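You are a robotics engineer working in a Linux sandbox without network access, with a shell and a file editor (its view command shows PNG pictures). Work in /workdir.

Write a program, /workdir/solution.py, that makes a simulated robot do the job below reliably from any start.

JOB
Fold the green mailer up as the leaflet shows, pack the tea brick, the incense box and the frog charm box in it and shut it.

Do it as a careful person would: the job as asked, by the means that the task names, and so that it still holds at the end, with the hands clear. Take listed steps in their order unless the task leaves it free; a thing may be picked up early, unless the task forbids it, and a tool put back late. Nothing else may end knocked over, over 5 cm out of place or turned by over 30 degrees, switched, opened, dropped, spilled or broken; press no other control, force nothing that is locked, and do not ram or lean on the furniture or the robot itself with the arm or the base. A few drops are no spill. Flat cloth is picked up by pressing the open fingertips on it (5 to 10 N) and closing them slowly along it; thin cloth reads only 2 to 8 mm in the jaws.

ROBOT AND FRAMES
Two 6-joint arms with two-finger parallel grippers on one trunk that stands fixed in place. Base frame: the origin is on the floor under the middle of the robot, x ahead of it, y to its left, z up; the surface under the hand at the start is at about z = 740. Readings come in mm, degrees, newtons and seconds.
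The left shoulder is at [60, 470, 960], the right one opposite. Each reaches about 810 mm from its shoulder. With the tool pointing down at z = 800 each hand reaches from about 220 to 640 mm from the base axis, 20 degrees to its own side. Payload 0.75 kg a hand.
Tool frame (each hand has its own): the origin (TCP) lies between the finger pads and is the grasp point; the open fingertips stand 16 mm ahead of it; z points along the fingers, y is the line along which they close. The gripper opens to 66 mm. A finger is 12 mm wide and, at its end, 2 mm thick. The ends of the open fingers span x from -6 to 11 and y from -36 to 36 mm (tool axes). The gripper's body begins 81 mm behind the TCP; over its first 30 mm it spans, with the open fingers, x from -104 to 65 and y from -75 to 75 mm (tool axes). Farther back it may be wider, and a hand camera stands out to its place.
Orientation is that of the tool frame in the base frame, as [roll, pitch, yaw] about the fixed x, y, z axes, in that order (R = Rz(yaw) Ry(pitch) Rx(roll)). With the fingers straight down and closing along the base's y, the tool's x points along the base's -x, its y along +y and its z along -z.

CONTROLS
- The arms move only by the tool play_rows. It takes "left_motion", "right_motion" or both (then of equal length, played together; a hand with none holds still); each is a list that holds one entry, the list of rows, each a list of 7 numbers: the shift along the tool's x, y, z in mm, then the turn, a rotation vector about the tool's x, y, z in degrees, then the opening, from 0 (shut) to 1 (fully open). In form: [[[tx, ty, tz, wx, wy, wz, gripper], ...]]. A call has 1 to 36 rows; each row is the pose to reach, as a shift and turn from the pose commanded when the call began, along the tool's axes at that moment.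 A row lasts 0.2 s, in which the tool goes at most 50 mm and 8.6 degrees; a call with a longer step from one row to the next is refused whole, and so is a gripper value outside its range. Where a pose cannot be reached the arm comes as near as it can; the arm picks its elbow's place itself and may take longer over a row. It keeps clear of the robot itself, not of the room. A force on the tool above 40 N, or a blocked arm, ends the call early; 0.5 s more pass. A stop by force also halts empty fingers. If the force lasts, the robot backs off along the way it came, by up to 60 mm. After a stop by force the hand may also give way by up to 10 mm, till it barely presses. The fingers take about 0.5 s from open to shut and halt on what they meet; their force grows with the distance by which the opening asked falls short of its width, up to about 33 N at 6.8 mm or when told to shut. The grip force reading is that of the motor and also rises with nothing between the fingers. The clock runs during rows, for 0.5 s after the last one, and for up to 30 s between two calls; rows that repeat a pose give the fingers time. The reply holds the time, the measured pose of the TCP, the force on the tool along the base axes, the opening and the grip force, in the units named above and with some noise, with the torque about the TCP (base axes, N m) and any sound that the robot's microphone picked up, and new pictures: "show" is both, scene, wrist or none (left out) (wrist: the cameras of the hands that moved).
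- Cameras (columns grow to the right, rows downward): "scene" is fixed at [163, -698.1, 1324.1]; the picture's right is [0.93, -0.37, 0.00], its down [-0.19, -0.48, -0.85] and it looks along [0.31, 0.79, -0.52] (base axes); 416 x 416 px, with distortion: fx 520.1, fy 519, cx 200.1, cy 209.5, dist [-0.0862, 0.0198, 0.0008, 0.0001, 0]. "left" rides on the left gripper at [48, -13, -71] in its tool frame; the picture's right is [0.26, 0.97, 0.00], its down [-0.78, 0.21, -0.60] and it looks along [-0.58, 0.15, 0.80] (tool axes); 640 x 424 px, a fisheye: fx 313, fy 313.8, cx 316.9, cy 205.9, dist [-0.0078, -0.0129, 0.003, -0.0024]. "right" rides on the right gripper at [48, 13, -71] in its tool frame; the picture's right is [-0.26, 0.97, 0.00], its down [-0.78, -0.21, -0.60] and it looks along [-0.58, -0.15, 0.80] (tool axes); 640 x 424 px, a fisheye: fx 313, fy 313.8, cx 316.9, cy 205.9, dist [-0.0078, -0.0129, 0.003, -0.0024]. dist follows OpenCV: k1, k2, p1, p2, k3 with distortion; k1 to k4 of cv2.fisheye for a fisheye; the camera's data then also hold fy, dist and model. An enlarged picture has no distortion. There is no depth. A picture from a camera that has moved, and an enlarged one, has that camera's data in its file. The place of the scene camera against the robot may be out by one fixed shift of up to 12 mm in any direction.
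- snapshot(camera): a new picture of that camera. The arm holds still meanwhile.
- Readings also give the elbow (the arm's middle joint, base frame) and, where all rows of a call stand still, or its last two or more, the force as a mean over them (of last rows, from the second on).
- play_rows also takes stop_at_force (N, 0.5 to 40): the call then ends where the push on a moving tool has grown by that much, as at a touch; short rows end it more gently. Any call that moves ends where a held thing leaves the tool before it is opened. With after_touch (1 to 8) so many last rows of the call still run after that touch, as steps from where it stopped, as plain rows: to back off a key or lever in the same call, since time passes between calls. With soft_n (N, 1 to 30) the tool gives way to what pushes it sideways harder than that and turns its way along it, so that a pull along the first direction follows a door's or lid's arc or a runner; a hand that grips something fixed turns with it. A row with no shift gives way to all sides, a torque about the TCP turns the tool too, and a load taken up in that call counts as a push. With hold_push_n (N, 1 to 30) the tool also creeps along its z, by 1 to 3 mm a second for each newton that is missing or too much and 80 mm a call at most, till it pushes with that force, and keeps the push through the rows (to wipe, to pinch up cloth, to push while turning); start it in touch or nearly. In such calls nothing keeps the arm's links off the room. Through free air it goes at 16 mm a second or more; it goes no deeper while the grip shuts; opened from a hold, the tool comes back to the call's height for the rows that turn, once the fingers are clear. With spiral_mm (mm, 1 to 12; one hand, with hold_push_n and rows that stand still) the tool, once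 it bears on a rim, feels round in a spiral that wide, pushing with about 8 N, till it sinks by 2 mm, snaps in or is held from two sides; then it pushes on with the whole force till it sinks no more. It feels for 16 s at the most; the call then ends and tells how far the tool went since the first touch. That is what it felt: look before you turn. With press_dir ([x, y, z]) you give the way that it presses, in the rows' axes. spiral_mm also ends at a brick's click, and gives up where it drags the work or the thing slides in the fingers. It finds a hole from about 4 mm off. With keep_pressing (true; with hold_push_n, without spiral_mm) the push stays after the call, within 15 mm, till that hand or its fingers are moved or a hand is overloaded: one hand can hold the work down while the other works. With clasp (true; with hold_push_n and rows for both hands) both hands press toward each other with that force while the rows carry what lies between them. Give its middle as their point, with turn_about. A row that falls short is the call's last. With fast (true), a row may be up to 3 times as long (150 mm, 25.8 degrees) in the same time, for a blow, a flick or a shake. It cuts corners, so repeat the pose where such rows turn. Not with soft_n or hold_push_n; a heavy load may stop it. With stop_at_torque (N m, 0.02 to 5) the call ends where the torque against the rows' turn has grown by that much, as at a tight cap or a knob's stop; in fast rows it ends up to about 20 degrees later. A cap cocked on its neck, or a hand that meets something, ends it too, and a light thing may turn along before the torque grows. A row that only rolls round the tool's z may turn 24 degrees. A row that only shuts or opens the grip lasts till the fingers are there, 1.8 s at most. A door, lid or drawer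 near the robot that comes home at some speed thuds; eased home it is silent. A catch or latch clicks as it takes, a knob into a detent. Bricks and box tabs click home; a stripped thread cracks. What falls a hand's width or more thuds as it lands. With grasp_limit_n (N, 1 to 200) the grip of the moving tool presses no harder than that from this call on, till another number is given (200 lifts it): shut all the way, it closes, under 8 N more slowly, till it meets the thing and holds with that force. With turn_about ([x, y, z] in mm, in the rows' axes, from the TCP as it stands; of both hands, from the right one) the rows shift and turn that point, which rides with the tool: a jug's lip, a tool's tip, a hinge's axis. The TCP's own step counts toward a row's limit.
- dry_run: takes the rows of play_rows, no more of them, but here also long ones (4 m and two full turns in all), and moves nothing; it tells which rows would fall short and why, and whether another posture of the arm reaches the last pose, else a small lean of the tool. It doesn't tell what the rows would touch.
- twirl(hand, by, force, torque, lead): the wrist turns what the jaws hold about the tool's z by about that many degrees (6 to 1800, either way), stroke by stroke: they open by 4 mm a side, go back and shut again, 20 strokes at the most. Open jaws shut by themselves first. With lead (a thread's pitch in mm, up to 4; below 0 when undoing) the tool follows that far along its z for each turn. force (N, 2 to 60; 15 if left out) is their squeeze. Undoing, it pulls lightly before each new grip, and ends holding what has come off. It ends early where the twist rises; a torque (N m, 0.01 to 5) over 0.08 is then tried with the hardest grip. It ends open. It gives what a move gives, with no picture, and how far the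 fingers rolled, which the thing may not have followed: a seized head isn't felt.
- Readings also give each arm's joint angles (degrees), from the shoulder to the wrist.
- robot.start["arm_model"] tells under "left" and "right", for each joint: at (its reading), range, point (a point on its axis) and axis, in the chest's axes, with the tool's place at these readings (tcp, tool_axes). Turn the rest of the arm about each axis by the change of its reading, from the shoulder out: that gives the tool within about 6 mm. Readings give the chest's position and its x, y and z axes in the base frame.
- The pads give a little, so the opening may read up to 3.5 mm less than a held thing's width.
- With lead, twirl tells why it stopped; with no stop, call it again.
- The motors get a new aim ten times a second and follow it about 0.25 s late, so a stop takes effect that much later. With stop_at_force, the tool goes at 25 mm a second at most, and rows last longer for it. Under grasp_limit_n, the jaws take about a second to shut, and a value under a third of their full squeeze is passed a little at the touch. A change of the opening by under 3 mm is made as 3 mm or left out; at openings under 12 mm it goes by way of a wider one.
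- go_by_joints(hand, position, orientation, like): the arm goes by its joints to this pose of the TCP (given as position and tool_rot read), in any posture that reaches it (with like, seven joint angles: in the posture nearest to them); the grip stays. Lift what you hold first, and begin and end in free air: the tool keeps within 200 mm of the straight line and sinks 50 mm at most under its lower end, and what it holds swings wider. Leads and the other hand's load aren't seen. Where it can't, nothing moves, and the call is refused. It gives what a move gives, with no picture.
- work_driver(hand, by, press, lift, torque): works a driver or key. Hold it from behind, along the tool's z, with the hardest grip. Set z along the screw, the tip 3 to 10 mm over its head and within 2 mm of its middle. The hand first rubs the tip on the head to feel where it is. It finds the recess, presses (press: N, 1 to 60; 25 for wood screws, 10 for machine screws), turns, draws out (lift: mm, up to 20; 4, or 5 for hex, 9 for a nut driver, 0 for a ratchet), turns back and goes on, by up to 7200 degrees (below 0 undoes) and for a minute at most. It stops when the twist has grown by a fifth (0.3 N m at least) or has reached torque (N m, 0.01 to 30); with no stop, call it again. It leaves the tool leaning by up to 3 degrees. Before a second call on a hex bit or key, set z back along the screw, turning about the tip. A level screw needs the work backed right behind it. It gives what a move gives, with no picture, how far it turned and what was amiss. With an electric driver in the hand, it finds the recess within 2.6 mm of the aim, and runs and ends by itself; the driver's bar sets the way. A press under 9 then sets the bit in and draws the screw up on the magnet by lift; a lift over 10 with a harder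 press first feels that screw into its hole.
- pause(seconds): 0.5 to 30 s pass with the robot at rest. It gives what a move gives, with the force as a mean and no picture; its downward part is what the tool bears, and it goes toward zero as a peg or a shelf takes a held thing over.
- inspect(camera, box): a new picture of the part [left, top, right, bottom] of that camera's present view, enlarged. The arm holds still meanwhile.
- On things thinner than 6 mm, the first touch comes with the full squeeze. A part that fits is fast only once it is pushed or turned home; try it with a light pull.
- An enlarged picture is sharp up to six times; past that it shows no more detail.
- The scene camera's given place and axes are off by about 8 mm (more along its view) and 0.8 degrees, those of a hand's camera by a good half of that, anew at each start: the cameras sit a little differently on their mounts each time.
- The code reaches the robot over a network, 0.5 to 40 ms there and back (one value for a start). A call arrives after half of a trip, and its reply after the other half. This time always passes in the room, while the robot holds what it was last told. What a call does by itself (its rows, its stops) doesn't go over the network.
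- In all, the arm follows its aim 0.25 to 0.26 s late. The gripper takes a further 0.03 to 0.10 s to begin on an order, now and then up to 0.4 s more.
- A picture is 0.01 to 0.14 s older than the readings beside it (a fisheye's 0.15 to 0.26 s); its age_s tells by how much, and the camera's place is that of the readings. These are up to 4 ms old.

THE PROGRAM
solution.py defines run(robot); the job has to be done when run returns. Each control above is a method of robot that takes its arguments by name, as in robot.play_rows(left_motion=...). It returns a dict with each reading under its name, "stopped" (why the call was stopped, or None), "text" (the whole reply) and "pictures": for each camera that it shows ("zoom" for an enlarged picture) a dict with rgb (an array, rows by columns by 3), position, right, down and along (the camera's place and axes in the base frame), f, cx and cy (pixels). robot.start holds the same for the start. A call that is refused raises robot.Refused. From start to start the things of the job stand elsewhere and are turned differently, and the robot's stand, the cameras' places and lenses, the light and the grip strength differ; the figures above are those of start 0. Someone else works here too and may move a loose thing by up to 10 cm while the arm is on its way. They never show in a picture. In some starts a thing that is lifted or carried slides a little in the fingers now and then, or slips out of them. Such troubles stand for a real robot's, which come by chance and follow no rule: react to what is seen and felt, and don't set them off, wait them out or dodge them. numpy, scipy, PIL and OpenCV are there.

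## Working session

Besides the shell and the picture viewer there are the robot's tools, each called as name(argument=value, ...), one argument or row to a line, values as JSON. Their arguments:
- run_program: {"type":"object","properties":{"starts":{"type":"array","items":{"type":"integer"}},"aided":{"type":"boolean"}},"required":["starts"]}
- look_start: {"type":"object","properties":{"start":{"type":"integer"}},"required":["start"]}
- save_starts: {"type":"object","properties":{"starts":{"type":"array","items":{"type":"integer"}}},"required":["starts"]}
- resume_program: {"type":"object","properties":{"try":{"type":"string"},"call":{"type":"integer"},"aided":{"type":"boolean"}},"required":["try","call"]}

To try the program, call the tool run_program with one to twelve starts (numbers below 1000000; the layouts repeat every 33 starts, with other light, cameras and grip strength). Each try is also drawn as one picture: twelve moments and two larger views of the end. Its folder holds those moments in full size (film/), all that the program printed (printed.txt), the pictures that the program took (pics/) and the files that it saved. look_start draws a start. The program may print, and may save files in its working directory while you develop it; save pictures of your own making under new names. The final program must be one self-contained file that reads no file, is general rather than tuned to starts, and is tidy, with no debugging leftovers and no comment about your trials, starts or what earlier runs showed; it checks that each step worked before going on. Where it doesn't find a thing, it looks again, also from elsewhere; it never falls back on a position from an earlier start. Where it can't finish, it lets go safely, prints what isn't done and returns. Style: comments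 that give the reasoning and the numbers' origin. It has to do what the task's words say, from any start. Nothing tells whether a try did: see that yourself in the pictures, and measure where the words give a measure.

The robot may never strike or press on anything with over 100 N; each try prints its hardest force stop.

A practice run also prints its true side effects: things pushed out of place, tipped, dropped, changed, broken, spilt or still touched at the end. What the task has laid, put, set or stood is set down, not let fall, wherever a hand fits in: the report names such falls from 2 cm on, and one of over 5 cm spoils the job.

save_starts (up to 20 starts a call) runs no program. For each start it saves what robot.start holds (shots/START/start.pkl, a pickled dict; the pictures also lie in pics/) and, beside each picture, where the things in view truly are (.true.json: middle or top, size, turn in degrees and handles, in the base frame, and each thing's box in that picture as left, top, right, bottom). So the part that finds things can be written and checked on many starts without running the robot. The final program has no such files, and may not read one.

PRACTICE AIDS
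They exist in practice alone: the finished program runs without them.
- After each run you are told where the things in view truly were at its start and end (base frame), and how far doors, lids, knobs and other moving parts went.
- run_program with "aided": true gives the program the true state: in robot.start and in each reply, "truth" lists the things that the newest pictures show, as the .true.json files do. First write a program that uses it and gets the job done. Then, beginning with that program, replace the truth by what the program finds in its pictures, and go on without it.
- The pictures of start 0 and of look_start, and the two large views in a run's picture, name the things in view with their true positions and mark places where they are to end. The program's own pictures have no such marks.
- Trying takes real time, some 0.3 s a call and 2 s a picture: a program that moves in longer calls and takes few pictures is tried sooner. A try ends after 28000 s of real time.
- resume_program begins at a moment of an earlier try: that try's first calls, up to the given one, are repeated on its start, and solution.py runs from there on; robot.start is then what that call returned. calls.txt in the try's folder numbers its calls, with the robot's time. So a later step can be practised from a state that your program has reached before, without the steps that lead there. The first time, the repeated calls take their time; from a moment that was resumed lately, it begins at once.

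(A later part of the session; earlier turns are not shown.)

```bash
cd /workdir/src; cat i_pack.py; cat ../dev/relook.py; cat z_dev.py
```

```text
    # -- The three small boxes

    LEAN = 13  # of the hand in the mailer: its camera then misses the lid, and its fingers the front wall, by 5 mm
    LEANS = (LEAN, 0, 26)  # on the open table

    def holding(self, at, yaw, lean=LEAN, grip=0.):
        """The hand on an item whose underside's middle is `at`. It holds it 4 mm behind the middle, 5 mm up."""
        return Pose(at + rz(yaw) @ vec(4, 0, 5), rz(yaw) @ upright(180, -lean), grip)

    def local(self, item):
        return self.frame.T @ (item.at - self.mailer.origin), item.yaw - self.mailer.yaw

    def carries(self, item, to, yaws, leans):
        """The best way to take the item to a place, at one of the yaws: room, arm, and poses from above the item
        to above the place. It is carried low, so that it cannot fall far."""
        at, yaw = self.local(item)
        cloud, best, low = self.standing([item.name]), (0, None, None), 24 * UP
        for arm, lean, first in itertools.product(self.arms.values(), leans, (yaw, yaw + 180)):
            grasp = self.holding(at, first, lean, (item.size[1] + 20) / 66)
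            enter = [grasp.moved(80 * UP), grasp, grasp]
            room = min(self.clearance(arm, enter, cloud), 30) - abs(lean - self.LEAN) / 6
            room += np.clip(clutter_distance(hand_points(*self.to_base(grasp), 1)) / 20, -4, 0)
            if room <= max(best[0], 13):
                continue
            for last, order in itertools.product(yaws, (1, 3, 1 / 3)):
                short = wrap(last - first)
                for spin in (short, short - 360 * np.sign(short)):
                    way = [self.holding(at + k * (to - at) + low, first + k ** order * spin, lean, item.size[1] / 66)
                           for k in np.linspace(0, 1, 13 + int(abs(spin) / 8))]
                    if room - abs(spin) / 90 > best[0]:
                        score = min(room, self.clearance(arm, enter + way, cloud)) - abs(spin) / 90
                        best = max(best, (score, arm, enter + way), key=lambda option: option[0])
        return best

    def drag(self, item):
        """Draws an item that lies too far off for a grip nearer, with a fingertip on its top."""
        at, _ = self.local(item)
        arm = self.arms[1 if item.at[1] > 0 else -1]
        cloud = np.vstack([self.mailer.cloud(), *(points for name, points in self.things.items() if name != item.name)])
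        around = KDTree(cloud[cloud[:, 2] < TABLE + 25, :2])

        def merit(step):
            room = min(around.query((item.cloud() + k * step)[:, :2])[0].min() for k in (.3, .65, 1))
            return 5 * min(room, 14) - norm((item.at + step - (450, 300 * arm.sign, TABLE)))
        step = self.frame.T @ max((length * rz(way)[:, 0] for way in range(90, 271, 15) for length in (35, 65)), key=merit)
        top, back = at + item.size[2] * UP, self.frame.T @ (arm.shoulder - item.at)

        def stroke(look, lean):
            pose = Pose(top, rz(atan2(back[1], back[0])) @ upright(look, lean))
            return [pose.moved(50 * UP), pose.moved(10 * UP), pose], [pose.moved(step), pose.moved(step + 50 * UP)]
        strokes = {(look, lean): stroke(look, lean) for look in range(0, 360, 45) for lean in (15, 25, 35, 45, 55)}
        down, away = self.ranked(arm, strokes, [item.name])[0]
        self.approach(arm, down + away)
        self.go(arm, down[1])
        self.go(arm, down[2], down[2].moved(push=-7 * UP), speed=2)
        self.go(arm, away[0].moved(push=-7 * UP + step / 35), speed=6)
        self.peek_arm(arm, 'dragged')
        self.lift_off(arm, 50 * UP)
        item.at = item.at + self.frame @ step
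        self.things[item.name] = item.cloud()
        self.find_items()

    def is_still_there(self, item, arm, within):
        """Whether the hand over the item sees it within so many mm, and 1.5 times as many degrees, of where it was."""
        at, yaw = item.at, item.yaw
        if not self.look_at(item, arm):
            self.find_items()
            return False
        return norm(item.at - at) < within and abs(wrap(2 * (item.yaw - yaw))) / 2 < 1.5 * within

    def pick(self, item, to, yaws, leans):
        """Takes the item up and carries it to just above a place; returns the arm that holds it."""
        for _ in range(9):
            room, arm, poses = self.carries(item, to, yaws, leans)
            self.report('carry', item.name, arm and arm.name, room)
            if room < 13:
                self.drag(item)
                continue
            self.stand_back(self.arms[-arm.sign])
            self.approach(arm, poses)
            grasp = poses[1]
            if self.is_still_there(item, arm, 2):
                self.go(arm, grasp.moved(20 * UP))
                if self.is_still_there(item, arm, 7):
                    break
        else:
            raise Trouble(f'the {item.name} cannot be gripped')
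        self.go(arm, grasp, speed=5)
        self.go(arm, *[grasp.moved(grip=0)] * 6, grasp_limit_n=8)
        self.peek_arm(arm, 'gripped')
        if abs(arm.gap - item.size[1]) > 6:
            raise Trouble(f'the {item.name} is not in the jaws')
        arm.load = item
        del self.things[item.name]
        self.go(arm, *(pose.moved(grip=0) for pose in poses[3:]), slips=False)
        self.peek_arm(arm, 'carried')
        return arm

    def release(self, arm, spare):
        """Opens the jaws by so many mm and goes up."""
        item, pose = arm.load, self.aim(arm).moved(grip=min((arm.gap + spare) / 66, 1))
        arm.load, heading = None, atan2(*(self.frame @ pose.axes[:, 1])[1::-1]) - 90
        item.at, item.yaw = self.mailer.origin + self.frame @ (pose.at * (1, 1, 0)) - 4 * rz(heading)[:, 0], heading
        self.go(arm, pose, pose, grasp_limit_n=200)
        self.go(arm, *(pose.moved(-height * pose.axes[:, 2]) for height in (20, 85)), speed=8)
        self.things[item.name] = item.cloud()

    def move(self, item, to, yaw):
        arm = self.pick(item, to, (yaw, yaw + 180), self.LEANS)
        self.go(arm, self.aim(arm).moved(-24 * UP), speed=4, slips=False)
        self.release(arm, 18)
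        self.is_still_there(item, arm, 0)

    def needed_room(self, slant):
        """Points of the table that the blank will pass over, or on which the fingers will work."""
        now, slant = vec(self.mailer.x, self.mailer.y, self.mailer.yaw), vec(*slant)
        square, shares = vec(*SQUARE_PLACE), np.linspace(0, 1, 9)
        clouds = [Mailer(*now + k * (slant - now)).cloud() for k in shares]
        clouds += [Mailer(*slant + k * (square - slant), {'back': 90}).cloud() for k in shares]
        clouds.append(block_points(vec(-145, -50, 0), vec(305, 50, 1)) @ rz(slant[2]).T + (*slant[:2], TABLE))
        clouds.append(block_points(vec(-60, -370, 0), vec(40, 370, 1)) + (*square[:2], TABLE))
        cloud = np.vstack(clouds)
        return KDTree(cloud[cloud[:, 2] < TABLE + 25, :2])

    def is_in_the_way(self, item, needed):
        return needed.query(item.cloud()[:, :2])[0].min() < 9

    def free_places(self, item, needed):
        """Places (point, yaw) on the item's side of the work where it is out of the way, the best first."""
        others = KDTree(np.vstack([points for name, points in self.things.items() if name != item.name])[:, :2])
        moved, options = copy.copy(item), []
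        for x, y, moved.yaw in itertools.product(range(290, 571, 10), range(-320, 341, 10), range(0, 180, 45)):
            # Behind the left end of the work stands a tall cover, which the hand has to miss.
            if y * item.at[1] > 0 and abs(y) > 150 and (x < 420 or -320 < y < 260):
                moved.at = vec(x, y, TABLE)
                points = moved.cloud()[:, :2]
                room = min(needed.query(points)[0].min(), others.query(points)[0].min() - 10,
                           points[:, 0].min() - TABLE_EDGE + 8, 610 - points[:, 0].max(), 28)
                if room > 13:
                    options.append((room - norm(moved.at - item.at) / 40, moved.at, moved.yaw))
        return [option[1:] for option in sorted(options, key=lambda option: -option[0])]

    def set_aside(self, item, needed):
        self.hands_off()
        self.face(1)
        for at, yaw in self.free_places(item, needed)[:60:6]:
            to, yaw = self.frame.T @ (at - self.mailer.origin), yaw - self.mailer.yaw
            if self.carries(item, to, (yaw, yaw + 180), self.LEANS)[0] > 13:
                self.report('aside', item.name, at, yaw + self.mailer.yaw)
                return self.move(item, to, yaw)
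        self.drag(item)

    def put_in(self, item, y, height):
        """Sets the item down in the mailer, its long side along x, 8 mm clear of the back wall and of the tuck flap."""
        self.hands_off()
        self.face(1)
        side = np.sign(item.at[1])
        beside = vec(-15, 270 * side, 0)
        if self.carries(item, beside, [0], [self.LEAN])[0] < 16:
            self.report('aside', 'regrip', item.name)
            self.move(item, beside, 0)  # to be gripped anew, the way that the mailer takes it
        arm = self.pick(item, beside, [0], [self.LEAN])
        self.locate()
        self.go(arm, *(self.holding(vec(*at), 0) for at in ((-15, 170 * side, 40), (-15, 150 * side, 84), (-6, y, 84))), slips=False)
        self.peek_arm(arm, 'over')
        place = self.holding(vec(4, y, CARD + height), 0)
        self.go(arm, place.moved(22 * UP - X), speed=10, slips=False)
        self.go(arm, place, speed=4)
        self.peek_arm(arm, 'down')
        self.release(arm, 5)
        if not self.look_inside(item, CARD + height):
            self.find_items()
        self.peek_arm(arm, 'left')
# relook.py run_start n... : repeats logged looks offline ('all' for every one, printing only odd ones)
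exec(open('/workdir/dev/ds.py').read())
d=sys.argv[1]; L=pickle.load(open(f'/workdir/runs/{d}/log.pkl','rb'))
class R: start=L[0] if 'arm_model' in L[0] else pickle.load(open('/workdir/shots/14/start.pkl','rb'))
b=Job(R); low=1e9; ims=[]
for i,e in enumerate(L):
    k=e.get('look')
    if not k or not(sys.argv[2]=='all' or str(e['n']) in sys.argv[2:]): continue
    pics=[]
    for j,x in enumerate([x for x in L[:i+1] if x['control']=='snapshot'][::-1][:k['n']+k['extra']]):
        (name,p),=x['pictures'].items(); a=b.arms[1 if name=='left' else -1]; a.__dict__.update(x['arm'][a.sign]); p=a.camera(developed(p),a.q)
        if j<k['n']:
            c,og=k['watch'][a.sign]; p=shifted(p,c); p['votes'][og&(p['votes']>0)]=0
        pics.append(p)
    if sys.argv[2]=='all':
        ag=sum(Sight(p,Mailer(*k['est'])).agreement() for p in pics); low=min(low,ag)
        if ag<6000: print(e['n'],round(ag),k['n'],k['misfit'])
        continue
    t=time.time(); m,mis=track_mailer(pics,[Mailer(*g) for g in k['guesses']],k['creases'])
    print(e['n'],'est',fm((m.x,m.y,m.yaw)),'was',fm(k['est'][:3]),'true',fm(k.get('true',[0]*3)[:3]),'mis',mis,'cpu %.1f'%(time.time()-t),*[f'{short(c)}={m.folds[c]:.0f}' for c in k['creases']])
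    ims+=[wire(p,m) for p in pics]
if ims: sheet(ims,2,640)
else: print('lowest',low)


import pickle, time, traceback
from PIL import Image
np.set_printoptions(precision=1, suppress=True, linewidth=200)
TRUE={'front wall':'front','back wall':'back','lid':'lid','tuck flap':'tuck'}
for _w,_s in(('left',1),('right',-1)):
    for _a,_b in(('front ear','front ear'),('back ear','back ear'),('lid wing','wing'),('outer wall','side'),('wall top','top'),('inner wall','inner')): TRUE[f'{_w} {_a}']=(_b,_s)
ZOOM=()
def short(k): return k if isinstance(k,str) else ''.join(w[0] for w in k[0].split()).upper()+'-+'[k[1]>0]
def fm(v,k=0): return ' '.join(f'%.{k}f'%x for x in v)
class Dev(Job):
    def __init__(s,robot):
        super().__init__(robot); s.log=[]; s.T={}; s.n=0; s.k=0; s.off=np.zeros(3); s.t=0
        if 'STATE' in globals():
            st=min(map(pickle.loads,STATE),key=lambda st:sum(norm(a.q-st['arms'][k]['q'])+norm(a.shoulder-st['arms'][k]['shoulder'])+100*abs(st['rest'].get('t',0)-robot.start['time']) for k,a in s.arms.items()))
            for k,a in s.arms.items(): a.__dict__.update(st['arms'][k])
            s.__dict__.update(st['rest']); s.mailer=Mailer(*st['mailer']); s.face(s.side); s.stirred=True
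            for i,v in zip(s.items,st.get('items',[])): i.at,i.yaw=v
            s.packed=[i for i in s.items if i.name in st.get('packed',[])]
        s.note(robot.start,'start')
    def say(s,*w):
        with open('trace.txt','a') as f: print(s.n,*[round(x,1) if isinstance(x,float) else x for x in w],file=f)
    def mark(s,name):
        m=s.mailer
        st={'arms':{k:a.__dict__ for k,a in s.arms.items()},'mailer':(m.x,m.y,m.yaw,m.folds),'rest':{k:v for k,v in s.__dict__.items() if k not in('robot','arms','own','other','mailer','log','items','earlier','packed')},'packed':[i.name for i in s.packed],'items':[(i.at,i.yaw) for i in s.items]}
        pickle.dump(st,open(f'state_{name}.pkl','wb')); open('marks.txt','a').write(f'{name} {s.n}\n'); s.say('== mark',name,'t',s.t)
    def note(s,r,control):
        for t in r.get('truth') or []: s.T[t['name'].replace('green mailer ','')]=dict(t,n=s.n)
        m=s.mailer; s.t=r.get('time',s.t)
        s.log.append(dict(r,control=control,n=s.n,side=s.side,off=s.off,mailer=m and (m.x,m.y,m.yaw,dict(m.folds)),items=[(i.at,i.yaw) for i in s.items],arm={k:dict(q=a.q,goal=a.goal,gap=a.gap,errors=a.errors,grip=a.grip,sent=a.sent,push=a.push) for k,a in s.arms.items()}))
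    def call(s,control,**kw):
        try: r=super().call(control,**kw)
        except s.robot.Refused as e: s.n+=1; s.say('! refused',control,str(e)[:200]); raise
        s.n+=1; s.note(r,control)
        odd=[l for l in r['text'].split('\n') if not l.startswith(('left_','right_','chest','time')) and 'joints allow' not in l and 'stops so far' not in l and l.strip()]
        if odd and control=='play_rows': s.say('!',str(odd)[:250])
        return r
    def true_place(s):
        t=s.T['green mailer']; A=[(0,0)]; B=[t['centre'][:2]]
        for n,xy in(('front wall',(-50.5,0)),('back wall',(50.5,0)),('left outer wall',(0,88.3)),('right outer wall',(0,-88.3))):
            if n in s.T and s.T[n]['n']==t['n']: A.append(xy); B.append(s.T[n]['pivot'][:2])
        A=np.array(A,float);B=np.array(B,float)
        return least_squares(lambda x:np.r_[(A@rz(x[2])[:2,:2].T+x[:2]-B).ravel(),wrap(x[2]-t['yaw']-90)],[*B[0],wrap(t['yaw']+90)]).x
    def true_folds(s,age=99999): return {k:s.T[n]['now'] for n,k in TRUE.items() if n in s.T and s.T[n]['n']>=s.n-age}
    def tie(s):
        if not s.T: return
        p=s.true_place(); m=s.mailer; d=m.yaw-p[2]; s.off=np.r_[vec(m.x,m.y)-rz(d)[:2,:2]@p[:2],d]; s.say('tie',p,s.off)
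    def truth(s):
        p=s.true_place(); xy=rz(s.off[2])[:2,:2]@p[:2]+s.off[:2]; return Mailer(*xy,p[2]+s.off[2],{**s.mailer.folds,**s.true_folds(2)})
    def report_look(s,guesses,misfit,n,extra):
        m=s.mailer; s.log[-1]['look']=dict(watch={k:(a.watch_error,a.other_green) for k,a in s.arms.items()},n=n,extra=extra,guesses=[(g.x,g.y,g.yaw,g.folds) for g in guesses],est=(m.x,m.y,m.yaw,m.folds),creases=list(s.creases),misfit=misfit)
        g=guesses[0]; new=[f'{short(k)}={m.folds[k]:.0f}' for k in CREASES if any(abs(x.folds[k]-m.folds[k])>4 for x in guesses)]
        if not s.T: return s.say('look',n,extra,'mis',misfit,'m',fm((m.x,m.y,m.yaw),1),*new)
        t=s.truth(); s.log[-1]['look']['true']=(t.x,t.y,t.yaw,t.folds); d=vec(m.x-t.x,m.y-t.y,m.yaw-t.yaw)
        bad=[f'{short(k)}={t.folds[k]:.0f}{m.folds[k]-t.folds[k]:+.0f}' for k in s.creases if abs(m.folds[k]-t.folds[k])>(18 if k[0] in('top','inner') or t.folds[k]<0 else 7)]
        s.say('LOOK' if bad or misfit>80 or np.abs(d).max()>3.5 else 'look',n,extra,'mis',misfit,'d',fm(d,1),*new,*(['WRONG']+bad if bad else []))
    def report_item(s,item,worth,at,yaw,least):
        t=s.T.get(item.name); w=['item',item.name[:3],'w %.2f'%worth,'ok' if worth>least else 'no',fm(at[:2]),'%.0f'%yaw]
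        if t: w+=['d',fm(at[:2]-rz(s.off[2])[:2,:2]@t['centre'][:2]-s.off[:2],1),'%.0f'%wrap(yaw-t['yaw']-s.off[2])]
        if worth>least or least<.5 or item.at is not None and norm(at-item.at)<130: s.say(*w)
    def peek(s,tag=''):
        if not s.T: return
        if tag in ZOOM: s.zoom(s.own,None)
        t=s.T['green mailer']; F=s.frame.T; a=s.own; o=s.other; p=s.true_place()
        s.say('  ',tag,'at',fm(s.where(a).at),'miss',fm(s.where(a).at-s.aim(a).at,1),'F',fm(F@a.force),'gap',a.gap,'| oF',fm(F@o.force),'| m',fm((*p,t['tilt']),1),s.changes())
    def zoom(s,a,point,half=60):
        tcp,R=a.pose(a.q); p=s.mailer.origin+s.frame@(s.where(a).at if point is None else point)
        cam=dict(position=tcp+R@vec(48,-13*a.sign,-71),right=R@vec(.26*a.sign,.97,0),down=R@vec(-.78,.21*a.sign,-.6),along=R@vec(-.58,.15*a.sign,.8),f=313,cx=317,cy=206,model='fisheye',dist=[0,0,0,0])
        u,v=np.clip(project(cam,p)[0],(half,half),(640-half,424-half)); s.call('inspect',camera=a.name,box=[int(u-half),int(v-half),int(u+half),int(v+half)])
    def peek_arm(s,a,tag):
        if not s.T: return
        p=s.true_place()
        its=[f"{i.name[:3]} {fm(rz(-p[2])@(vec(*t['centre'])-vec(*p[:2],TABLE)))} {wrap(2*(t['yaw']-p[2]))/2:.0f}/{t['tilt']}" for i in s.items for t in[s.T[i.name]] if t['n']==s.n]
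        s.say('  ',tag,'at',fm(s.where(a).at),'miss',fm(s.where(a).at-s.aim(a).at,1),'F',fm(s.frame.T@a.force),'gap',a.gap,'| m',fm(p,1),*its)
    def changes(s):
        seen=s.__dict__.setdefault('seen',{}); new={k:v for k,v in s.true_folds().items() if abs(v-seen.get(k,0))>1.5}; seen.update(new)
        return ' '.join(f'{short(k)}={v:.0f}' for k,v in new.items())
    def report(s,*w): s.say('    ',*w)
    def report_stage(s,what,stage,tried):
        m=s.mailer; s.say('#',what,s.side,'stage',stage,tried,'m',fm((m.x,m.y,m.yaw)),s.changes())
    def report_trouble(s,e): s.say('TROUBLE',repr(e)[:200],[f'{f.name}:{f.lineno}' for f in traceback.extract_tb(e.__traceback__)][1:7])
    def save(s):
        pickle.dump(s.log,open('log.pkl','wb'))
def run(robot):
    b=Dev(robot)
    try: trial(b); print('END',b.n,b.t)
    except Exception as e:
        b.report_trouble(e); print('FAIL',b.n,repr(e)[:200]); b.save(); b.recover()
    finally: b.save()
```

```bash
cd /workdir/src; cat e_move.py
```

```text
# ---------------------------------------------------------------------------------------------------------------
# Moving the hands

class Pose:
    """A hand's pose in the mailer's frame: the point midway between the fingertips, the tool's axes, the opening
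    (0 to 1) and the force that the hand is to exert."""

    def __init__(self, at, axes, grip=0., push=NONE):
        self.at, self.axes, self.grip, self.push = np.array(at, float), axes, grip, np.array(push, float)

    def moved(self, step=NONE, **changes):
        return Pose(**{**vars(self), 'at': self.at + step, **changes})

    def turned(self, point, vector):
        spin = turn(vector)
        return Pose(point + spin @ (self.at - point), spin @ self.axes, self.grip, self.push)


def finger_at(point, axes, toward, grip=1., push=NONE):
    """The pose that puts the end of one finger's pad at `point`: the finger that the other lies `toward` from."""
    return Pose(point + axes[:, 1] * np.sign(axes[:, 1] @ toward) * 33 * grip, axes, grip, push)


def through(pose_for, *keys):
    """Poses for numbers that go from key to key, by 6 at the most at a time."""
    keys = np.array(keys, float)
    between = [a + k * (b - a) for a, b in zip(keys, keys[1:]) for k in steps(0, 1, 6 / max(*np.abs(b - a), 6))]
    return [pose_for(*numbers) for numbers in (keys[0], *between)]


class Hands:
    """Moves the two hands. Poses are written for the left hand and side; face(-1) mirrors them for the right."""

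    PARK = vec(5, -25, 125, 0, 75, 0)  # joints: folded up high over the arm's own side
    PACE = vec(2.2, 2.2, 1.6, .9, 1, .8) / 6  # rows per degree of each joint: about 25 mm a row at the hand

    def __init__(self, robot):
        self.robot = robot
        self.arms = {1: Arm(robot.start, 'left'), -1: Arm(robot.start, 'right')}
        self.mailer, self.things, self.locked = None, {}, set()  # locked: the sides whose tabs have clicked
        self.earlier = []  # the other shapes and places that the mailer may have kept since the last look
        self.creases = list(CREASES)  # those that can still move
        self.packed = []
        self.station = None  # where the mailer is to lie for the step at hand
        self.stirred = True  # whether a hand has moved since the last look
        self.items = [Item(*item) for item in ITEMS]
        self.face(1)

    def face(self, side):
        self.side, self.mirror = side, np.diag([1., side, 1.])
        self.own, self.other = self.arms[side], self.arms[-side]

    def call(self, control, **arguments):
        reply = getattr(self.robot, control)(**arguments)
        for arm in self.arms.values():
            arm.read(reply)
        if re.search('heard:.*click', reply['text']):
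            self.locked.add(self.side)
        self.stirred |= control != 'snapshot'
        return reply

    def photo(self, arm):
        picture = developed(self.call('snapshot', camera=arm.name)['pictures'][arm.name])
        return arm, arm.q.copy(), picture

    @property
    def frame(self):
        return rz(self.mailer.yaw) @ self.mirror

    def to_base(self, pose):
        axes = self.frame @ pose.axes @ self.mirror
        return self.mailer.origin + self.frame @ pose.at - axes @ TIP, axes

    def pose_of(self, arm, q):
        tcp, axes = arm.pose(q)
        return Pose(self.frame.T @ (tcp + axes @ TIP - self.mailer.origin), self.frame.T @ axes @ self.mirror,
                    arm.grip, self.frame.T @ arm.push)

    def where(self, arm):
        return self.pose_of(arm, arm.q)

    def aim(self, arm):
        return self.pose_of(arm, arm.goal)

    def by_joints(self, arm, q):
        tcp, axes = arm.chain(q)[:2]
        self.call('go_by_joints', hand=arm.name, position=tcp.tolist(), like=np.insert(q, 2, 0).tolist(),
                  orientation=Rotation.from_matrix(axes).as_euler('xyz', degrees=True).tolist())
        arm.sent = q

    def anchor(self, arm, q=None):
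        """Rows count from the pose last commanded, which is unknown at first and after a stop. A move by joints
        makes it known: to the command q, or else to where the arm stands."""
        if q is None:
            arm.goal, arm.push = arm.q.copy(), NONE
        try:
            self.by_joints(arm, arm.command(arm.q, 0) if q is None else q)
        except self.robot.Refused:
            arm.sent = arm.command(arm.q, 0)

    def track(self, arm, poses, speed=15, spin=5, q=None):
        """Rows (joints, opening, force) along straight lines through the poses, from the arm's goal or from q."""
        last, q = (self.aim(arm), arm.goal) if q is None else (poses[0], q)
        rows = []
        for pose in poses:
            change = turn_of(last.axes.T @ pose.axes)
            for k in steps(0, 1, 1 / max(1, norm(pose.at - last.at) / speed, norm(change) / spin)):
                between = Pose(last.at + k * (pose.at - last.at), last.axes @ turn(k * change))
                nearby = [p for p in arm.postures(*self.to_base(between)) if np.abs(p - q).max() < 45]
                if not nearby:
                    raise Trouble(f'the {arm.name} hand cannot reach {between.at.round()}')
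                q = nearby[0]
                rows.append((q, last.grip + k * (pose.grip - last.grip),
                             self.frame @ (last.push + k * (pose.push - last.push))))
            last = pose
        return rows

    def play(self, tracks, slips=True, **options):
        """Plays rows for one or both arms ({arm: rows}), after checking that the hands miss each other."""
        count = max(map(len, tracks.values())) + 3  # the last rows let the arms settle
        tracks = {arm: rows + rows[-1:] * (count - len(rows)) for arm, rows in tracks.items()}
        for k in range(count - 3):
            states = [tracks[arm][k] if arm in tracks else (arm.goal, arm.grip) for arm in self.arms.values()]
            left, right = [(*arm.pose(state[0]), state[1]) for arm, state in zip(self.arms.values(), states)]
            if hand_distance(*left, hand_points(*right)) < 3:
                raise Trouble('the hands would meet')
        commands = {}
        for arm, rows in tracks.items():
            commands[arm], since, heading, still = [(arm.sent, arm.grip)], arm.goal.copy(), np.zeros(6), 0
            for q, grip, arm.push in rows:
                # Friction opposes the way that each joint goes. At rest it fades, and a lead kept up against it
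                # would turn into some 10 N on whatever the hand touches.
                still = still + 1 if np.allclose(q, arm.goal, atol=1e-3) else 0
                went = np.abs(q - since) > .05
                heading[went], since[went], arm.goal = np.sign(q - since)[went], q[went], q
                heading *= still < 2
                commands[arm].append((arm.command(q, heading), grip))
        # A row may go 50 mm and 8.6 degrees; longer ones are split, for both arms alike.
        rows = {arm: [] for arm in tracks}
        for k in range(count):
            ends = [(*arm.chain(c[k][0])[:2], *arm.chain(c[k + 1][0])[:2]) for arm, c in commands.items()]
            parts = max(1, *(max(norm(b - a) / 45, norm(turn_of(m.T @ n)) / 8) for a, m, b, n in ends))
            for arm, c in commands.items():
                rows[arm] += [(c[k][0] + s * (c[k + 1][0] - c[k][0]), c[k + 1][1]) for s in steps(0, 1, 1 / parts)]
        first, count = 0, len(rows[arm])
        while first < count:
            motions = {}
            for arm in rows:
                start, axes = arm.chain(arm.sent)[:2]
                motion = []
                for arm.sent, arm.grip in rows[arm][first:first + 36]:
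                    tcp, tool = arm.chain(arm.sent)[:2]
                    motion.append(np.r_[axes.T @ (tcp - start), turn_of(axes.T @ tool), np.clip(arm.grip, 0, 1)].tolist())
                motions[arm.name + '_motion'] = [motion]
            try:
                reply = self.call('play_rows', **motions, **options)
            except self.robot.Refused as refusal:
                reply = {'stopped': str(refusal), 'text': ''}
            slipped = re.search(r'row (\d+).*held thing left', reply['text'])
            first += int(slipped[1]) if slipped else 36
            if slipped and slips:
                # Card that gives way between the fingers counts as a lost grasp, which slackens both arms.
                first = min(first, count - 1)
                for arm in sorted(self.arms.values(), key=lambda arm: arm in rows):
                    self.anchor(arm, rows[arm][first - 1][0] if arm in rows else arm.sent)
            elif reply['stopped'] or 'short' in reply['text']:
                for arm in self.arms.values():
                    self.anchor(arm)
                    arm.grip = 0 if arm.load else arm.gap / 66
                raise Trouble(f'a move was cut short: {reply["stopped"] or "out of reach"}')

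    def go(self, arm, *poses, speed=15, spin=5, **options):
        self.play({arm: self.track(arm, poses, speed, spin)}, **options)

    def go_both(self, own, other, speed=15, spin=5):
        self.play({arm: self.track(arm, poses, speed, spin) for arm, poses in ((self.own, own), (self.other, other))})

    def obstacles(self, arm, without=()):
        """Points on all that the arm has to miss: the mailer, the other things and the other arm."""
        other = self.arms[-arm.sign]
        elbow, wrist = other.chain(other.goal)[2][2:4]
        clouds = [hand_points(*other.pose(other.goal), other.grip), *self.things.values()]
        clouds += [np.linspace(elbow, wrist, 15) + 30 * way for way in (X, -X, UP, -UP)]
        return np.vstack(clouds + ([self.mailer.cloud(without)] if self.mailer else []))

    def room(self, arm, q, grip, cloud):
        """The hand's distance from the nearest obstacle, from the table and from what surrounds the work."""
        tcp, axes = arm.pose(q)
        points = hand_points(tcp, axes, grip)
        return min(hand_distance(tcp, axes, grip, cloud), deck_distance(points) - 8, points[:, 2].min() - TABLE,
                   leaflet_distance(points) + 15, clutter_distance(points) + 15)

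    def route(self, arm, goal, grips):
        """Joints, a row apart, that lead to the goal through free air. Two trees of ways are grown from the two ends
        toward random postures till they meet; then corners are cut. Only near a tight end may the way be tight."""
        cloud, ends, dice = self.obstacles(arm), (arm.goal, goal), np.random.default_rng(0)
        rooms = [self.room(arm, end, grip, cloud) for end, grip in zip(ends, grips)]

        def rows_apart(a, b):
            return np.abs((b - a) * self.PACE).max(-1)

        def leg(a, b):
            """The part of the straight way that is free, and whether that is all of it."""
            way = [a + k * (b - a) for k in steps(0, 1, 1 / max(rows_apart(a, b), 1))]
            for k, q in enumerate(way):
                spans = [rows_apart(q, end) for end in ends]
                need = min(25, *(room - .3 * min(abs(room), 25) + 2.5 * max(span - 1, 0) for room, span in zip(rooms, spans)))
                grip = grips[np.argmin(spans)] if min(spans) < 3 else max(grips)
                if arm.margin(q) < 1 or q[2] - arm.kink < 15 or self.room(arm, q, grip, cloud) < need:
                    return way[:k], False
            return way, True

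        def grow(tree, target):
            way = tree[np.argmin(rows_apart(np.array([way[-1] for way in tree]), target))]
            more, whole = leg(way[-1], target)
            tree += [way + more[:k + 1] for k in range(len(more))]
            return way + more, whole

        trees = [[[end]] for end in ends]
        for k in range(600):
            near = (ends[k % 2], self.PARK)[k % 6 > 3]
            first, _ = grow(trees[k % 2], near + dice.normal(size=6) * (k > 1) * dice.uniform(1, 12) / self.PACE)
            second, met = grow(trees[1 - k % 2], first[-1])
            if met:
                rest, way = (first + second[-2::-1])[::1 - 2 * (k % 2)], [arm.goal]
                while len(rest) > 1:
                    cuts = ((n, *leg(rest[0], rest[n])) for n in range(len(rest) - 1, 1, -2))
                    n, more, _ = next((cut for cut in cuts if cut[2]), (1, rest[1:2], True))
                    way, rest = way + more, rest[n:]
                return way[1:]
        raise Trouble(f'no free way for the {arm.name} hand')

    def swing(self, arm, q, grip):
        """Goes to the joints q through free air."""
        if np.allclose(arm.goal, q) and arm.grip == grip:
            return
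        way, jump = self.route(arm, q, (arm.grip, grip)), False
        grips = np.interp(range(len(way)), (min(2, len(way) / 2 - 2), max(len(way) - 4, len(way) / 2 - 1)), (arm.grip, grip))
        # Rows cannot take the wrist through its stretched posture, so those parts are done by joints.
        for stretched, part in itertools.groupby(zip(way, grips, [NONE] * len(way)), key=lambda row: abs(row[0][4]) < 15):
            part = list(part)
            if jump:
                self.by_joints(arm, part[0][0])
                arm.goal = part[0][0]
            if not stretched:
                self.play({arm: part})
            jump = stretched

    def rehearse(self, arm, poses):
        """The best posture for a stroke: degrees to spare along it, and its rows."""
        best = (0, None)
        for q in arm.postures(*self.to_base(poses[0])):
            try:
                rows = self.track(arm, poses, 25, 10, q)
            except Trouble:
                continue
            best = max(best, (min(arm.ease(row[0]) for row in rows), rows), key=lambda option: option[0])
        return best

    def approach(self, arm, poses):
        """Goes to the first of the poses, in the posture that suits the whole stroke."""
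        ease, rows = self.rehearse(arm, poses)
        if ease < 15:
            raise Trouble(f'the {arm.name} hand cannot make its stroke')
        self.swing(arm, rows[0][0], poses[0].grip)

    def park(self, arm):
        self.swing(arm, self.PARK, arm.grip)

    def sweep(self, arm, poses):
        """Points on all that the hand passes through in a stroke."""
        rows = self.rehearse(arm, poses)[1]
        if not rows:
            raise Trouble(f'the {arm.name} hand cannot make its stroke')
        points = np.vstack([hand_points(*arm.pose(q), grip) for q, grip, _ in rows])
        return points[np.unique(np.floor(points / 11), axis=0, return_index=True)[1]]

    def free_poses(self, arm, points, hand, card):
        """Poses of the shut hand on any of the points, the best first: easy, upright, and well clear of the clouds
        of the other hand (the robot itself refuses to come within some 20 mm) and of the card."""
        options = []
        for yaw, lean, way in itertools.product(range(0, 360, 30), (0, 12, 24, 34, 42), range(0, 360, 30)):
            axes = upright(yaw, lean * cos(way), lean * sin(way))
            for rank, point in enumerate(points if lean or not way else []):
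                pose = Pose((*point, CARD), axes)
                at = self.to_base(pose)
                ease = max(map(arm.ease, arm.postures(*at)), default=0)
                body = BODY_POINTS @ at[1].T + at[0]
                if min(ease, deck_distance(body), leaflet_distance(body) + 20, body[:, 2].min() - TABLE) < 22:
                    continue
                room = min(hand_distance(*at, 0, card), 16)
                room = min(room, hand_distance(*at, 0, hand) - 14) if room > 1 else 0
                if room > 1 and hand_distance(*at, 0, hand) > 19:
                    options.append((room + .2 * min(ease, 40) - .1 * lean - 2 * rank, pose))
        return [pose for _, pose in sorted(options, key=lambda option: -option[0])]
```

```bash
cd /workdir; export OMP_NUM_THREADS=1; python3 dev/relook.py 108_start49 723 739; cat dev/ds.py | cut -c1-250
```

```text
723 est 389 7 1 was 389 7 1 true 389 6 1 mis 0 cpu 1.4 front=89 back=91 lid=83 tuck=91 W+=97 W-=93
739 est 389 7 1 was 389 7 1 true 389 6 1 mis 0 cpu 0.5 front=90 back=91 lid=84 tuck=91 W+=97 W-=93
# dataset helpers: exec'd after the solution's source
import pickle,glob,sys,os,time
src=''.join(open(f).read() for f in sorted(glob.glob('/workdir/src/[a-s]_*.py')))+open('/workdir/src/z_dev.py').read()
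open('/workdir/tmp/all_ds.py','w').write(src)
exec(compile(src,'/workdir/tmp/all_ds.py','exec'))
def sheet(ims,cols,width,path='/workdir/tmp/s.png'):
    ims=[cv2.resize(im,(width,int(width*im.shape[0]/im.shape[1])),interpolation=cv2.INTER_AREA) for im in ims]
    h=max(im.shape[0] for im in ims); out=np.zeros((h*-(-len(ims)//cols),width*cols,3),np.uint8)
    for k,im in enumerate(ims): out[k//cols*h:k//cols*h+im.shape[0],k%cols*width:(k%cols+1)*width]=im
    Image.fromarray(out).save(path)
def label(im,text):
    im=np.ascontiguousarray(im).copy(); cv2.putText(im,text,(4,22),0,.7,(255,255,0),2); return im
def load(run):
    D=pickle.load(open(f'/workdir/tmp/ds_{run}.pkl','rb'))
    class R: start=D['start']
    b=Job(R)
    C=pickle.load(open(f'/workdir/tmp/cal_{run}.pkl','rb')); m,old=vec(*C['m']),vec(*C['old']); R=rz(m[2]-old[2])[:2,:2]
    D['fixp']=lambda xy:R@(np.array(xy[:2])-old[:2])+m[:2]; D['fix']=lambda t:Mailer(*D['fixp'](t),t[2]+m[2]-old[2],t[3]); D['dyaw']=m[2]-old[2]; D['watch']={}
    for k,a in b.arms.items(): a.errors=C['errors'][k]
    for k,q,p in D['survey']:
        if np.allclose(q,b.WATCH,atol=4):
            p=b.arms[k].camera(developed(p),q); c=fit_camera(p,Mailer(*m),(10,5,3,3)); c=np.zeros(6) if c is None else c*float(os.environ.get('WC',1))
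            D['watch'][k]=c,Sight(shifted(p,c),Mailer(*m)).other_green()
    return b,D
def watched(b,D,o):
    pics=[]
    for a,q,p in restore(b,o):
        c,og=D['watch'][a.sign]; p['votes'][og]=np.minimum(p['votes'][og],0); pics.append(shifted(a.camera(p,q),c))
    return pics
def restore(b,o):
    for k,a in b.arms.items(): a.__dict__.update(o['arm'][k])
    b.mailer=Mailer(*o['prior']); b.face(o['side'])
    return [(b.arms[k],q,developed(p)) for k,q,p in o['views']]
def wire(pic,m,scale=1,color=(255,0,255),span=0):
    im=cv2.resize(pic['rgb'],None,fx=scale,fy=scale,interpolation=cv2.INTER_CUBIC); S=Sight(pic,m)
    for u,v in (S.pixels(EDGE_PANELS,EDGE_POINTS)+.5)*scale-.5: cv2.circle(im,(int(u),int(v)),0,color,-1)
    if span:
        M=S.matches(span)
        for (u,v),e in zip((M[2]+.5)*scale-.5,S.misses(M)): cv2.circle(im,(int(u),int(v)),1,(255,255,0) if abs(e)<1 else (255,0,0) if e>0 else (0,0,255),-1)
    return im
def true_item(D,o,name):
    t=o['T'][name]; off=o['off']; xy=D['fixp'](rz(off[2])[:2,:2]@t['centre'][:2]+off[:2])
    return np.r_[xy,t['foot_top_z'][0]],t['yaw']+off[2]+D['dyaw'],t
```

View /workdir/tmp/s.png

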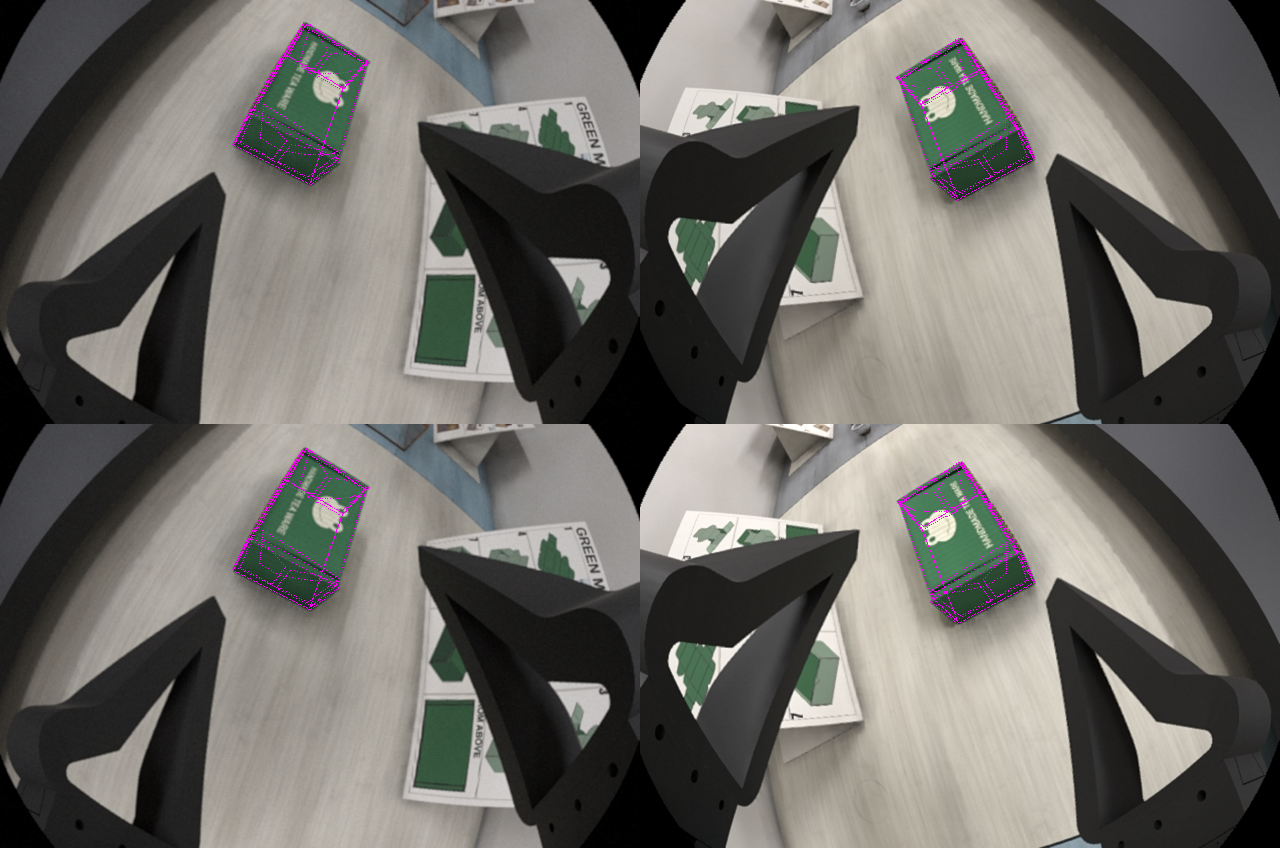

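```bash
cd /workdir; export OMP_NUM_THREADS=1; cat > dev/lidst.py <<'E'
exec(open('/workdir/dev/ds.py').read())
def likes(pictures, mailer):
    x, y = np.mgrid[LID + 8:TUCK - 8, -70:70]
    face = np.c_[x.ravel(), y.ravel(), np.zeros(x.size)]
    def likeness(angle):
        axes, shift = mailer.changed({'lid': angle}).placements()['lid']
        return np.corrcoef([sample(p['bright'], project(p, face @ axes.T + shift)) for p in pictures])[0, 1]
    return {a:likeness(a) for a in range(30,100)}
for d in sys.argv[1:]:
    L=pickle.load(open(f'{d}/log.pkl','rb'))
    class R: start=L[0] if 'arm_model' in L[0] else pickle.load(open('/workdir/shots/14/start.pkl','rb'))
    b=Job(R)
    for i,e in enumerate(L):
        k=e.get('look')
        if not k or k['n']!=2 or k['true'][3]['lid']<50 or k['true'][3][('wing',1)]<60: continue
        pics=[]
        for j,x in enumerate([x for x in L[:i+1] if x['control']=='snapshot'][::-1][:2]):
            (name,p),=x['pictures'].items(); a=b.arms[1 if name=='left' else -1]; a.__dict__.update(x['arm'][a.sign]); p=a.camera(developed(p),a.q)
            c,og=k['watch'][a.sign]; pics.append(shifted(p,c))
        r=likes(pics,Mailer(*k['est'])); best=max(r,key=r.get)
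        print(d[5:],e['n'],'true %.1f'%k['true'][3]['lid'],'back %.1f %.1f'%(k['true'][3]['back'],k['est'][3]['back']),'est %.0f'%k['est'][3]['lid'],'stereo',best,'%.2f'%r[best],'others %.2f'%max(v for a,v in r.items() if abs(a-best)>3))
E
python3 dev/lidst.py runs/108_start{49,55,57,61,63} runs/104_start* 2>&1 | tail -50
```

```text
108_start49 723 true 83.5 back 90.8 90.8 est 83 stereo 91 0.99 others 0.86
108_start49 739 true 83.7 back 90.8 90.8 est 84 stereo 91 0.99 others 0.86
108_start49 757 true 83.6 back 90.8 90.8 est 84 stereo 91 0.99 others 0.86
108_start49 775 true 83.6 back 90.9 90.9 est 84 stereo 91 0.99 others 0.86
108_start49 791 true 83.6 back 90.9 90.9 est 84 stereo 91 0.99 others 0.86
108_start49 808 true 83.6 back 90.9 90.9 est 84 stereo 91 0.99 others 0.86
108_start55 798 true 83.5 back 90.9 90.9 est 83 stereo 91 0.99 others 0.86
108_start55 816 true 83.6 back 90.8 90.8 est 84 stereo 91 0.99 others 0.86
108_start55 835 true 83.6 back 90.9 90.9 est 84 stereo 91 0.99 others 0.85
108_start55 854 true 83.7 back 90.8 90.8 est 84 stereo 91 0.99 others 0.86
108_start57 679 true 84.4 back 90.9 90.9 est 84 stereo 91 0.99 others 0.86
108_start57 695 true 83.7 back 90.9 90.9 est 84 stereo 91 0.99 others 0.86
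108_start57 713 true 83.5 back 90.8 90.8 est 83 stereo 91 0.99 others 0.86
108_start57 731 true 83.6 back 90.8 90.8 est 84 stereo 91 0.99 others 0.85
108_start57 749 true 83.6 back 90.7 90.7 est 84 stereo 91 0.99 others 0.85
108_start57 767 true 83.7 back 90.7 90.7 est 84 stereo 91 0.99 others 0.85
108_start57 785 true 83.7 back 90.6 90.6 est 84 stereo 91 0.99 others 0.85
108_start57 801 true 83.8 back 90.6 90.6 est 84 stereo 91 0.99 others 0.84
108_start57 819 true 83.7 back 90.6 90.6 est 84 stereo 91 0.99 others 0.85
108_start57 837 true 83.6 back 90.6 90.6 est 84 stereo 91 0.99 others 0.85
108_start57 853 true 83.8 back 90.6 90.6 est 84 stereo 91 0.99 others 0.85
108_start61 677 true 88.4 back 91.2 91.2 est 88 stereo 91 0.99 others 0.84
108_start63 694 true 83.6 back 91.0 91.0 est 84 stereo 91 0.99 others 0.87
108_start63 710 true 83.5 back 91.0 91.0 est 83 stereo 91 0.98 others 0.85
108_start63 728 true 83.5 back 90.9 90.9 est 84 stereo 91 0.98 others 0.89
108_start63 746 true 83.6 back 90.9 90.9 est 84 stereo 90 0.99 others 0.87
108_start63 764 true 83.6 back 90.9 90.9 est 84 stereo 90 0.98 others 0.85
108_start63 782 true 83.6 back 90.9 90.9 est 84 stereo 90 0.98 others 0.86
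108_start63 800 true 83.5 back 90.9 90.9 est 84 stereo 90 0.98 others 0.86
108_start63 817 true 84.6 back 90.9 90.9 est 85 stereo 91 0.99 others 0.87
108_start63 835 true 83.9 back 91.0 91.0 est 84 stereo 90 0.98 others 0.86
108_start63 853 true 83.7 back 90.9 90.9 est 84 stereo 90 0.98 others 0.87
108_start63 871 true 83.6 back 90.9 90.9 est 84 stereo 91 0.98 others 0.88
108_start63 889 true 83.6 back 90.9 90.9 est 84 stereo 90 0.99 others 0.86
108_start63 907 true 83.7 back 90.9 90.9 est 84 stereo 90 0.98 others 0.86
108_start63 923 true 83.7 back 91.0 91.0 est 84 stereo 91 0.99 others 0.88
104_start34 679 true 78.8 back 90.8 89.5 est 62 stereo 82 0.80 others 0.73
104_start40 695 true 87.8 back 90.9 90.9 est 88 stereo 91 0.99 others 0.86
```

```bash
cd /workdir; for s in 51 59; do echo == $s; grep -v 'choose\|press \[' runs/108_start$s/trace.txt | tail -16 | cut -c1-200; done; echo; grep -v 'choose\|press \[' runs/108_start53/trace.txt | head -50 | cut -c1-200
```

```text
== 51
71      slide [  40. -115.    4.] [ 0.   0.4 -0.9]
75    slid at -13 142 3 miss -0.5 0.6 -0.8 F 4 1 10 gap 0.0 | oF -4 -4 12 | m 344.1 -12.4 40.1 0.0 
80 look 2 0 mis 0 d -0.1 -0.2 -0.0
80 # sliding the mailer into place 1 stage 0 [1] m 350 -14 40 
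80      slide [ 40. 115.   4.] [-0.1 -0.2 -1. ]
81      slide [   0. -115.    4.] [ 0.3  0.3 -0.9]
85    slid at 36 123 3 miss 1.7 0.2 -0.9 F 4 -4 11 gap 0.0 | oF -8 -1 10 | m 345.0 -7.1 44.4 0.0 
90 look 2 0 mis 0 d -0.0 0.1 0.1
90 # sliding the mailer into place 1 stage 1 [2] m 351 -9 44 
95 item inc w 0.85 ok 588 -208 326 d -1.4 0.1 1
95 item fro w 0.70 ok 543 -323 316 d -0.5 1.4 1
98 item tea w 0.39 no 292 288 78 d 1.9 -1.9 -12
104 item tea w 0.26 no 290 290 90 d -1.1 0.1 0
109 item tea w 0.02 no 307 318 125 d 16.4 28.6 35
119 item tea w 0.18 no 192 365 86 d -99.1 75.6 -4
126 TROUBLE Trouble('the tea brick is not to be seen') ['trial:2200', 'make_room:1957', 'find_items:2074']
== 59
611    over at -7 77 20 miss -3.4 -8.0 9.5 F -4 1 6 gap 19.5 | oF 1 -2 12 | m 404.1 -3.6 -3.9 0.0 T-=80 I-=90
613 ! ['heard: click']
613    down at -7 81 11 miss -5.2 -3.7 -2.9 F 0 -7 12 gap 9.4 | oF 2 2 10 | m 404.6 -3.3 -3.6 0.0 BE-=89 T-=83 I-=97
621 look 1 1 mis 0 d 1.2 0.1 -0.2 S-=89 T-=89 I-=97
626    12 at -0 82 71 miss -0.3 -0.8 0.7 F 2 -2 9 gap 0.0 | oF 1 1 10 | m 403.8 -4.2 -4.4 0.0 T-=86 I-=94
627    21 at -0 82 70 miss -0.4 -0.7 0.3 F 3 -4 14 gap 0.0 | oF 1 2 11 | m 403.8 -4.2 -4.4 0.0 T-=87 I-=92
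633 look 1 1 mis 0 d 1.6 0.3 -0.2 S-=88 T-=-6 I-=91
639 look 2 0 mis 0 d 1.8 0.4 -0.3
639 # raising the side walls and rolling them in -1 stage 3 [1, 1, 1] m 405 -3 -4 
639 == mark side-1 t 1853.5
639 == mark make_sides t 1853.5
641 item tea w 0.76 ok 528 250 313 d 1.1 0.3 -2
644 item inc w 0.91 ok 506 -307 30 d -1.4 -1.0 -1
656 item fro w 0.54 no 296 -319 90 d 1.0 -0.1 0
678 item fro w 0.11 no 458 28 104 d 163.4 347.4 14
680 TROUBLE Trouble('the frog charm box is not to be seen') ['trial:2200', 'pack:2005', 'find_items:2074']

47 tie [243. -48.   8.] [-1.7  2.5 -1.2]
50 item tea w 0.77 ok 485 240 278 d -1.3 2.1 4
53 item inc w 0.94 ok 460 -278 184 d 0.9 1.2 1
53 item fro w 0.85 ok 377 -272 98 d 1.3 0.9 1
54 == mark cal t 156.2
54 # setting the tea brick aside 1 stage 0 [0] m 240 -51 7 
54      aside tea brick [290. 290. 740.] 90.0
54      carry tea brick left 29.9
56 item tea w 0.92 ok 484 240 274 d -1.8 2.6 -0
56      carry tea brick left 30.0
58 item tea w 0.92 ok 484 240 275 d -1.8 2.1 0
60 item tea w 0.95 ok 485 240 275 d -1.3 2.1 0
62    gripped at 277 265 5 miss -0.6 1.0 -0.3 F 1 -0 -0 gap 45.5 | m 243.0 -48.3 7.9 tea 278 258 9 88/0 inc 191 -252 8 -4/0 fro 109 -236 8 -89/0
63    carried at 89 336 27 miss -1.2 0.1 -1.6 F 2 -2 -3 gap 45.5 | m 243.3 -48.3 7.6 tea 88 332 31 83/0 inc 192 -251 8 -4/0 fro 110 -235 8 -89/0
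67 item tea w 0.92 ok 290 289 270 d -1.8 0.1 0
67 # setting the tea brick aside 1 stage 1 [1] m 240 -51 7 
67 # setting the incense box aside 1 stage 0 [0] m 240 -51 7 
68      aside incense box [ 490. -290.  740.] 90.0
68      carry incense box right 27.7
70 item inc w 0.99 ok 460 -278 184 d 0.9 1.2 1
72 item inc w 1.00 ok 460 -278 184 d 0.9 0.7 1
74    gripped at 189 -251 5 miss 0.8 0.5 0.3 F -0 -0 -1 gap 35.0 | m 243.0 -48.3 7.9 tea 91 331 8 83/0 inc 191 -251 8 -5/0 fro 109 -236 8 -89/0
75    carried at 219 -272 29 miss -0.1 -0.5 -0.5 F -4 -1 -0 gap 35.0 | m 243.0 -48.3 7.9 tea 91 331 8 83/0 inc 218 -267 31 82/0 fro 109 -236 8 -89/0
79 item inc w 0.99 ok 490 -290 270 d 2.2 1.2 1
79 # setting the incense box aside 1 stage 1 [1] m 240 -51 7 
79 # setting the frog charm box aside 1 stage 0 [0] m 240 -51 7 
80      aside frog charm box [ 550. -220.  740.] 135.0
80      carry frog charm box right 26.8
82 item fro w 0.68 ok 378 -271 98 d 1.8 1.4 1
84 item fro w 0.46 no 378 -270 99 d 2.3 2.4 1
87 item tea w 0.69 ok 300 291 104 d 7.7 2.6 -166
90 item inc w 0.85 ok 488 -288 270 d 1.2 2.2 1
90 item fro w 0.86 ok 378 -272 98 d 1.8 0.9 1
91      carry frog charm box right 26.7
93 item fro w 0.71 ok 378 -270 98 d 1.8 1.9 1
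95 item fro w 0.45 no 378 -270 100 d 2.3 1.9 2
98 item tea w 0.73 ok 290 291 270 d -1.8 2.6 0
101 item inc w 0.85 ok 488 -289 270 d 1.2 1.7 1
101 item fro w 0.85 ok 378 -272 98 d 1.8 0.9 -0
102      carry frog charm box right 26.7
104 item fro w 0.66 ok 378 -270 98 d 2.3 1.9 1
106 item fro w 0.45 no 378 -270 99 d 2.3 2.4 1
109 item tea w 0.72 ok 300 289 90 d 7.7 0.6 -180
112 item inc w 0.85 ok 488 -289 270 d 0.7 1.7 1
112 item fro w 0.84 ok 377 -272 98 d 1.3 0.9 -0
113      carry frog charm box right 26.7
115 item fro w 0.68 ok 378 -270 98 d 1.8 1.9 1
117 item fro w 0.48 no 378 -270 98 d 2.3 1.9 1
120 item tea w 0.68 ok 288 289 270 d -3.8 0.6 0
123 item inc w 0.85 ok 488 -289 270 d 1.2 1.7 1
```

```bash
cd /workdir; export OMP_NUM_THREADS=1; cat > dev/itempic.py <<'E'
# itempic.py run:call:item ...
exec(open('/workdir/dev/ds.py').read())
ims=[]; logs={}
for arg in sys.argv[1:]:
    d,n,k=arg.split(':'); n=int(n)
    L=logs.setdefault(d,None) or pickle.load(open(f'/workdir/runs/{d}/log.pkl','rb')); logs[d]=L
    class R: start=L[0]
    b=Job(R); x=[e for e in L if e['n']==n][0]; item=b.items[int(k)]
    (name,p),=x['pictures'].items(); a=b.arms[1 if name=='left' else -1]; a.__dict__.update(x['arm'][a.sign]); p=a.camera(developed(p),a.q)
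    t=[t for e in L if e['n']<=n for t in e.get('truth') or [] if t['name']==item.name][-1]; off=x['off']
    at=np.r_[rz(off[2])[:2,:2]@t['centre'][:2]+off[:2],TABLE]
    u,v=project(p,at+17*UP)[0]; im=p['rgb'].copy(); cv2.circle(im,(int(u),int(v)),70,(255,0,255),1)
    ims.append(label(im,arg+' %.2f'%find_item(p,item,at,20)[0]))
    hs=[hue_layer(p,h) for h in item.hues if h]; ims.append(np.uint8(255*np.dstack((hs+[0*hs[0]]*2)[:3])))
sheet(ims,4,480)
E
python3 dev/itempic.py 108_start51:98:0 108_start51:104:0 108_start53:82:2 108_start53:84:2 108_start59:656:2 108_start59:644:2
```

```text
(no output)
```

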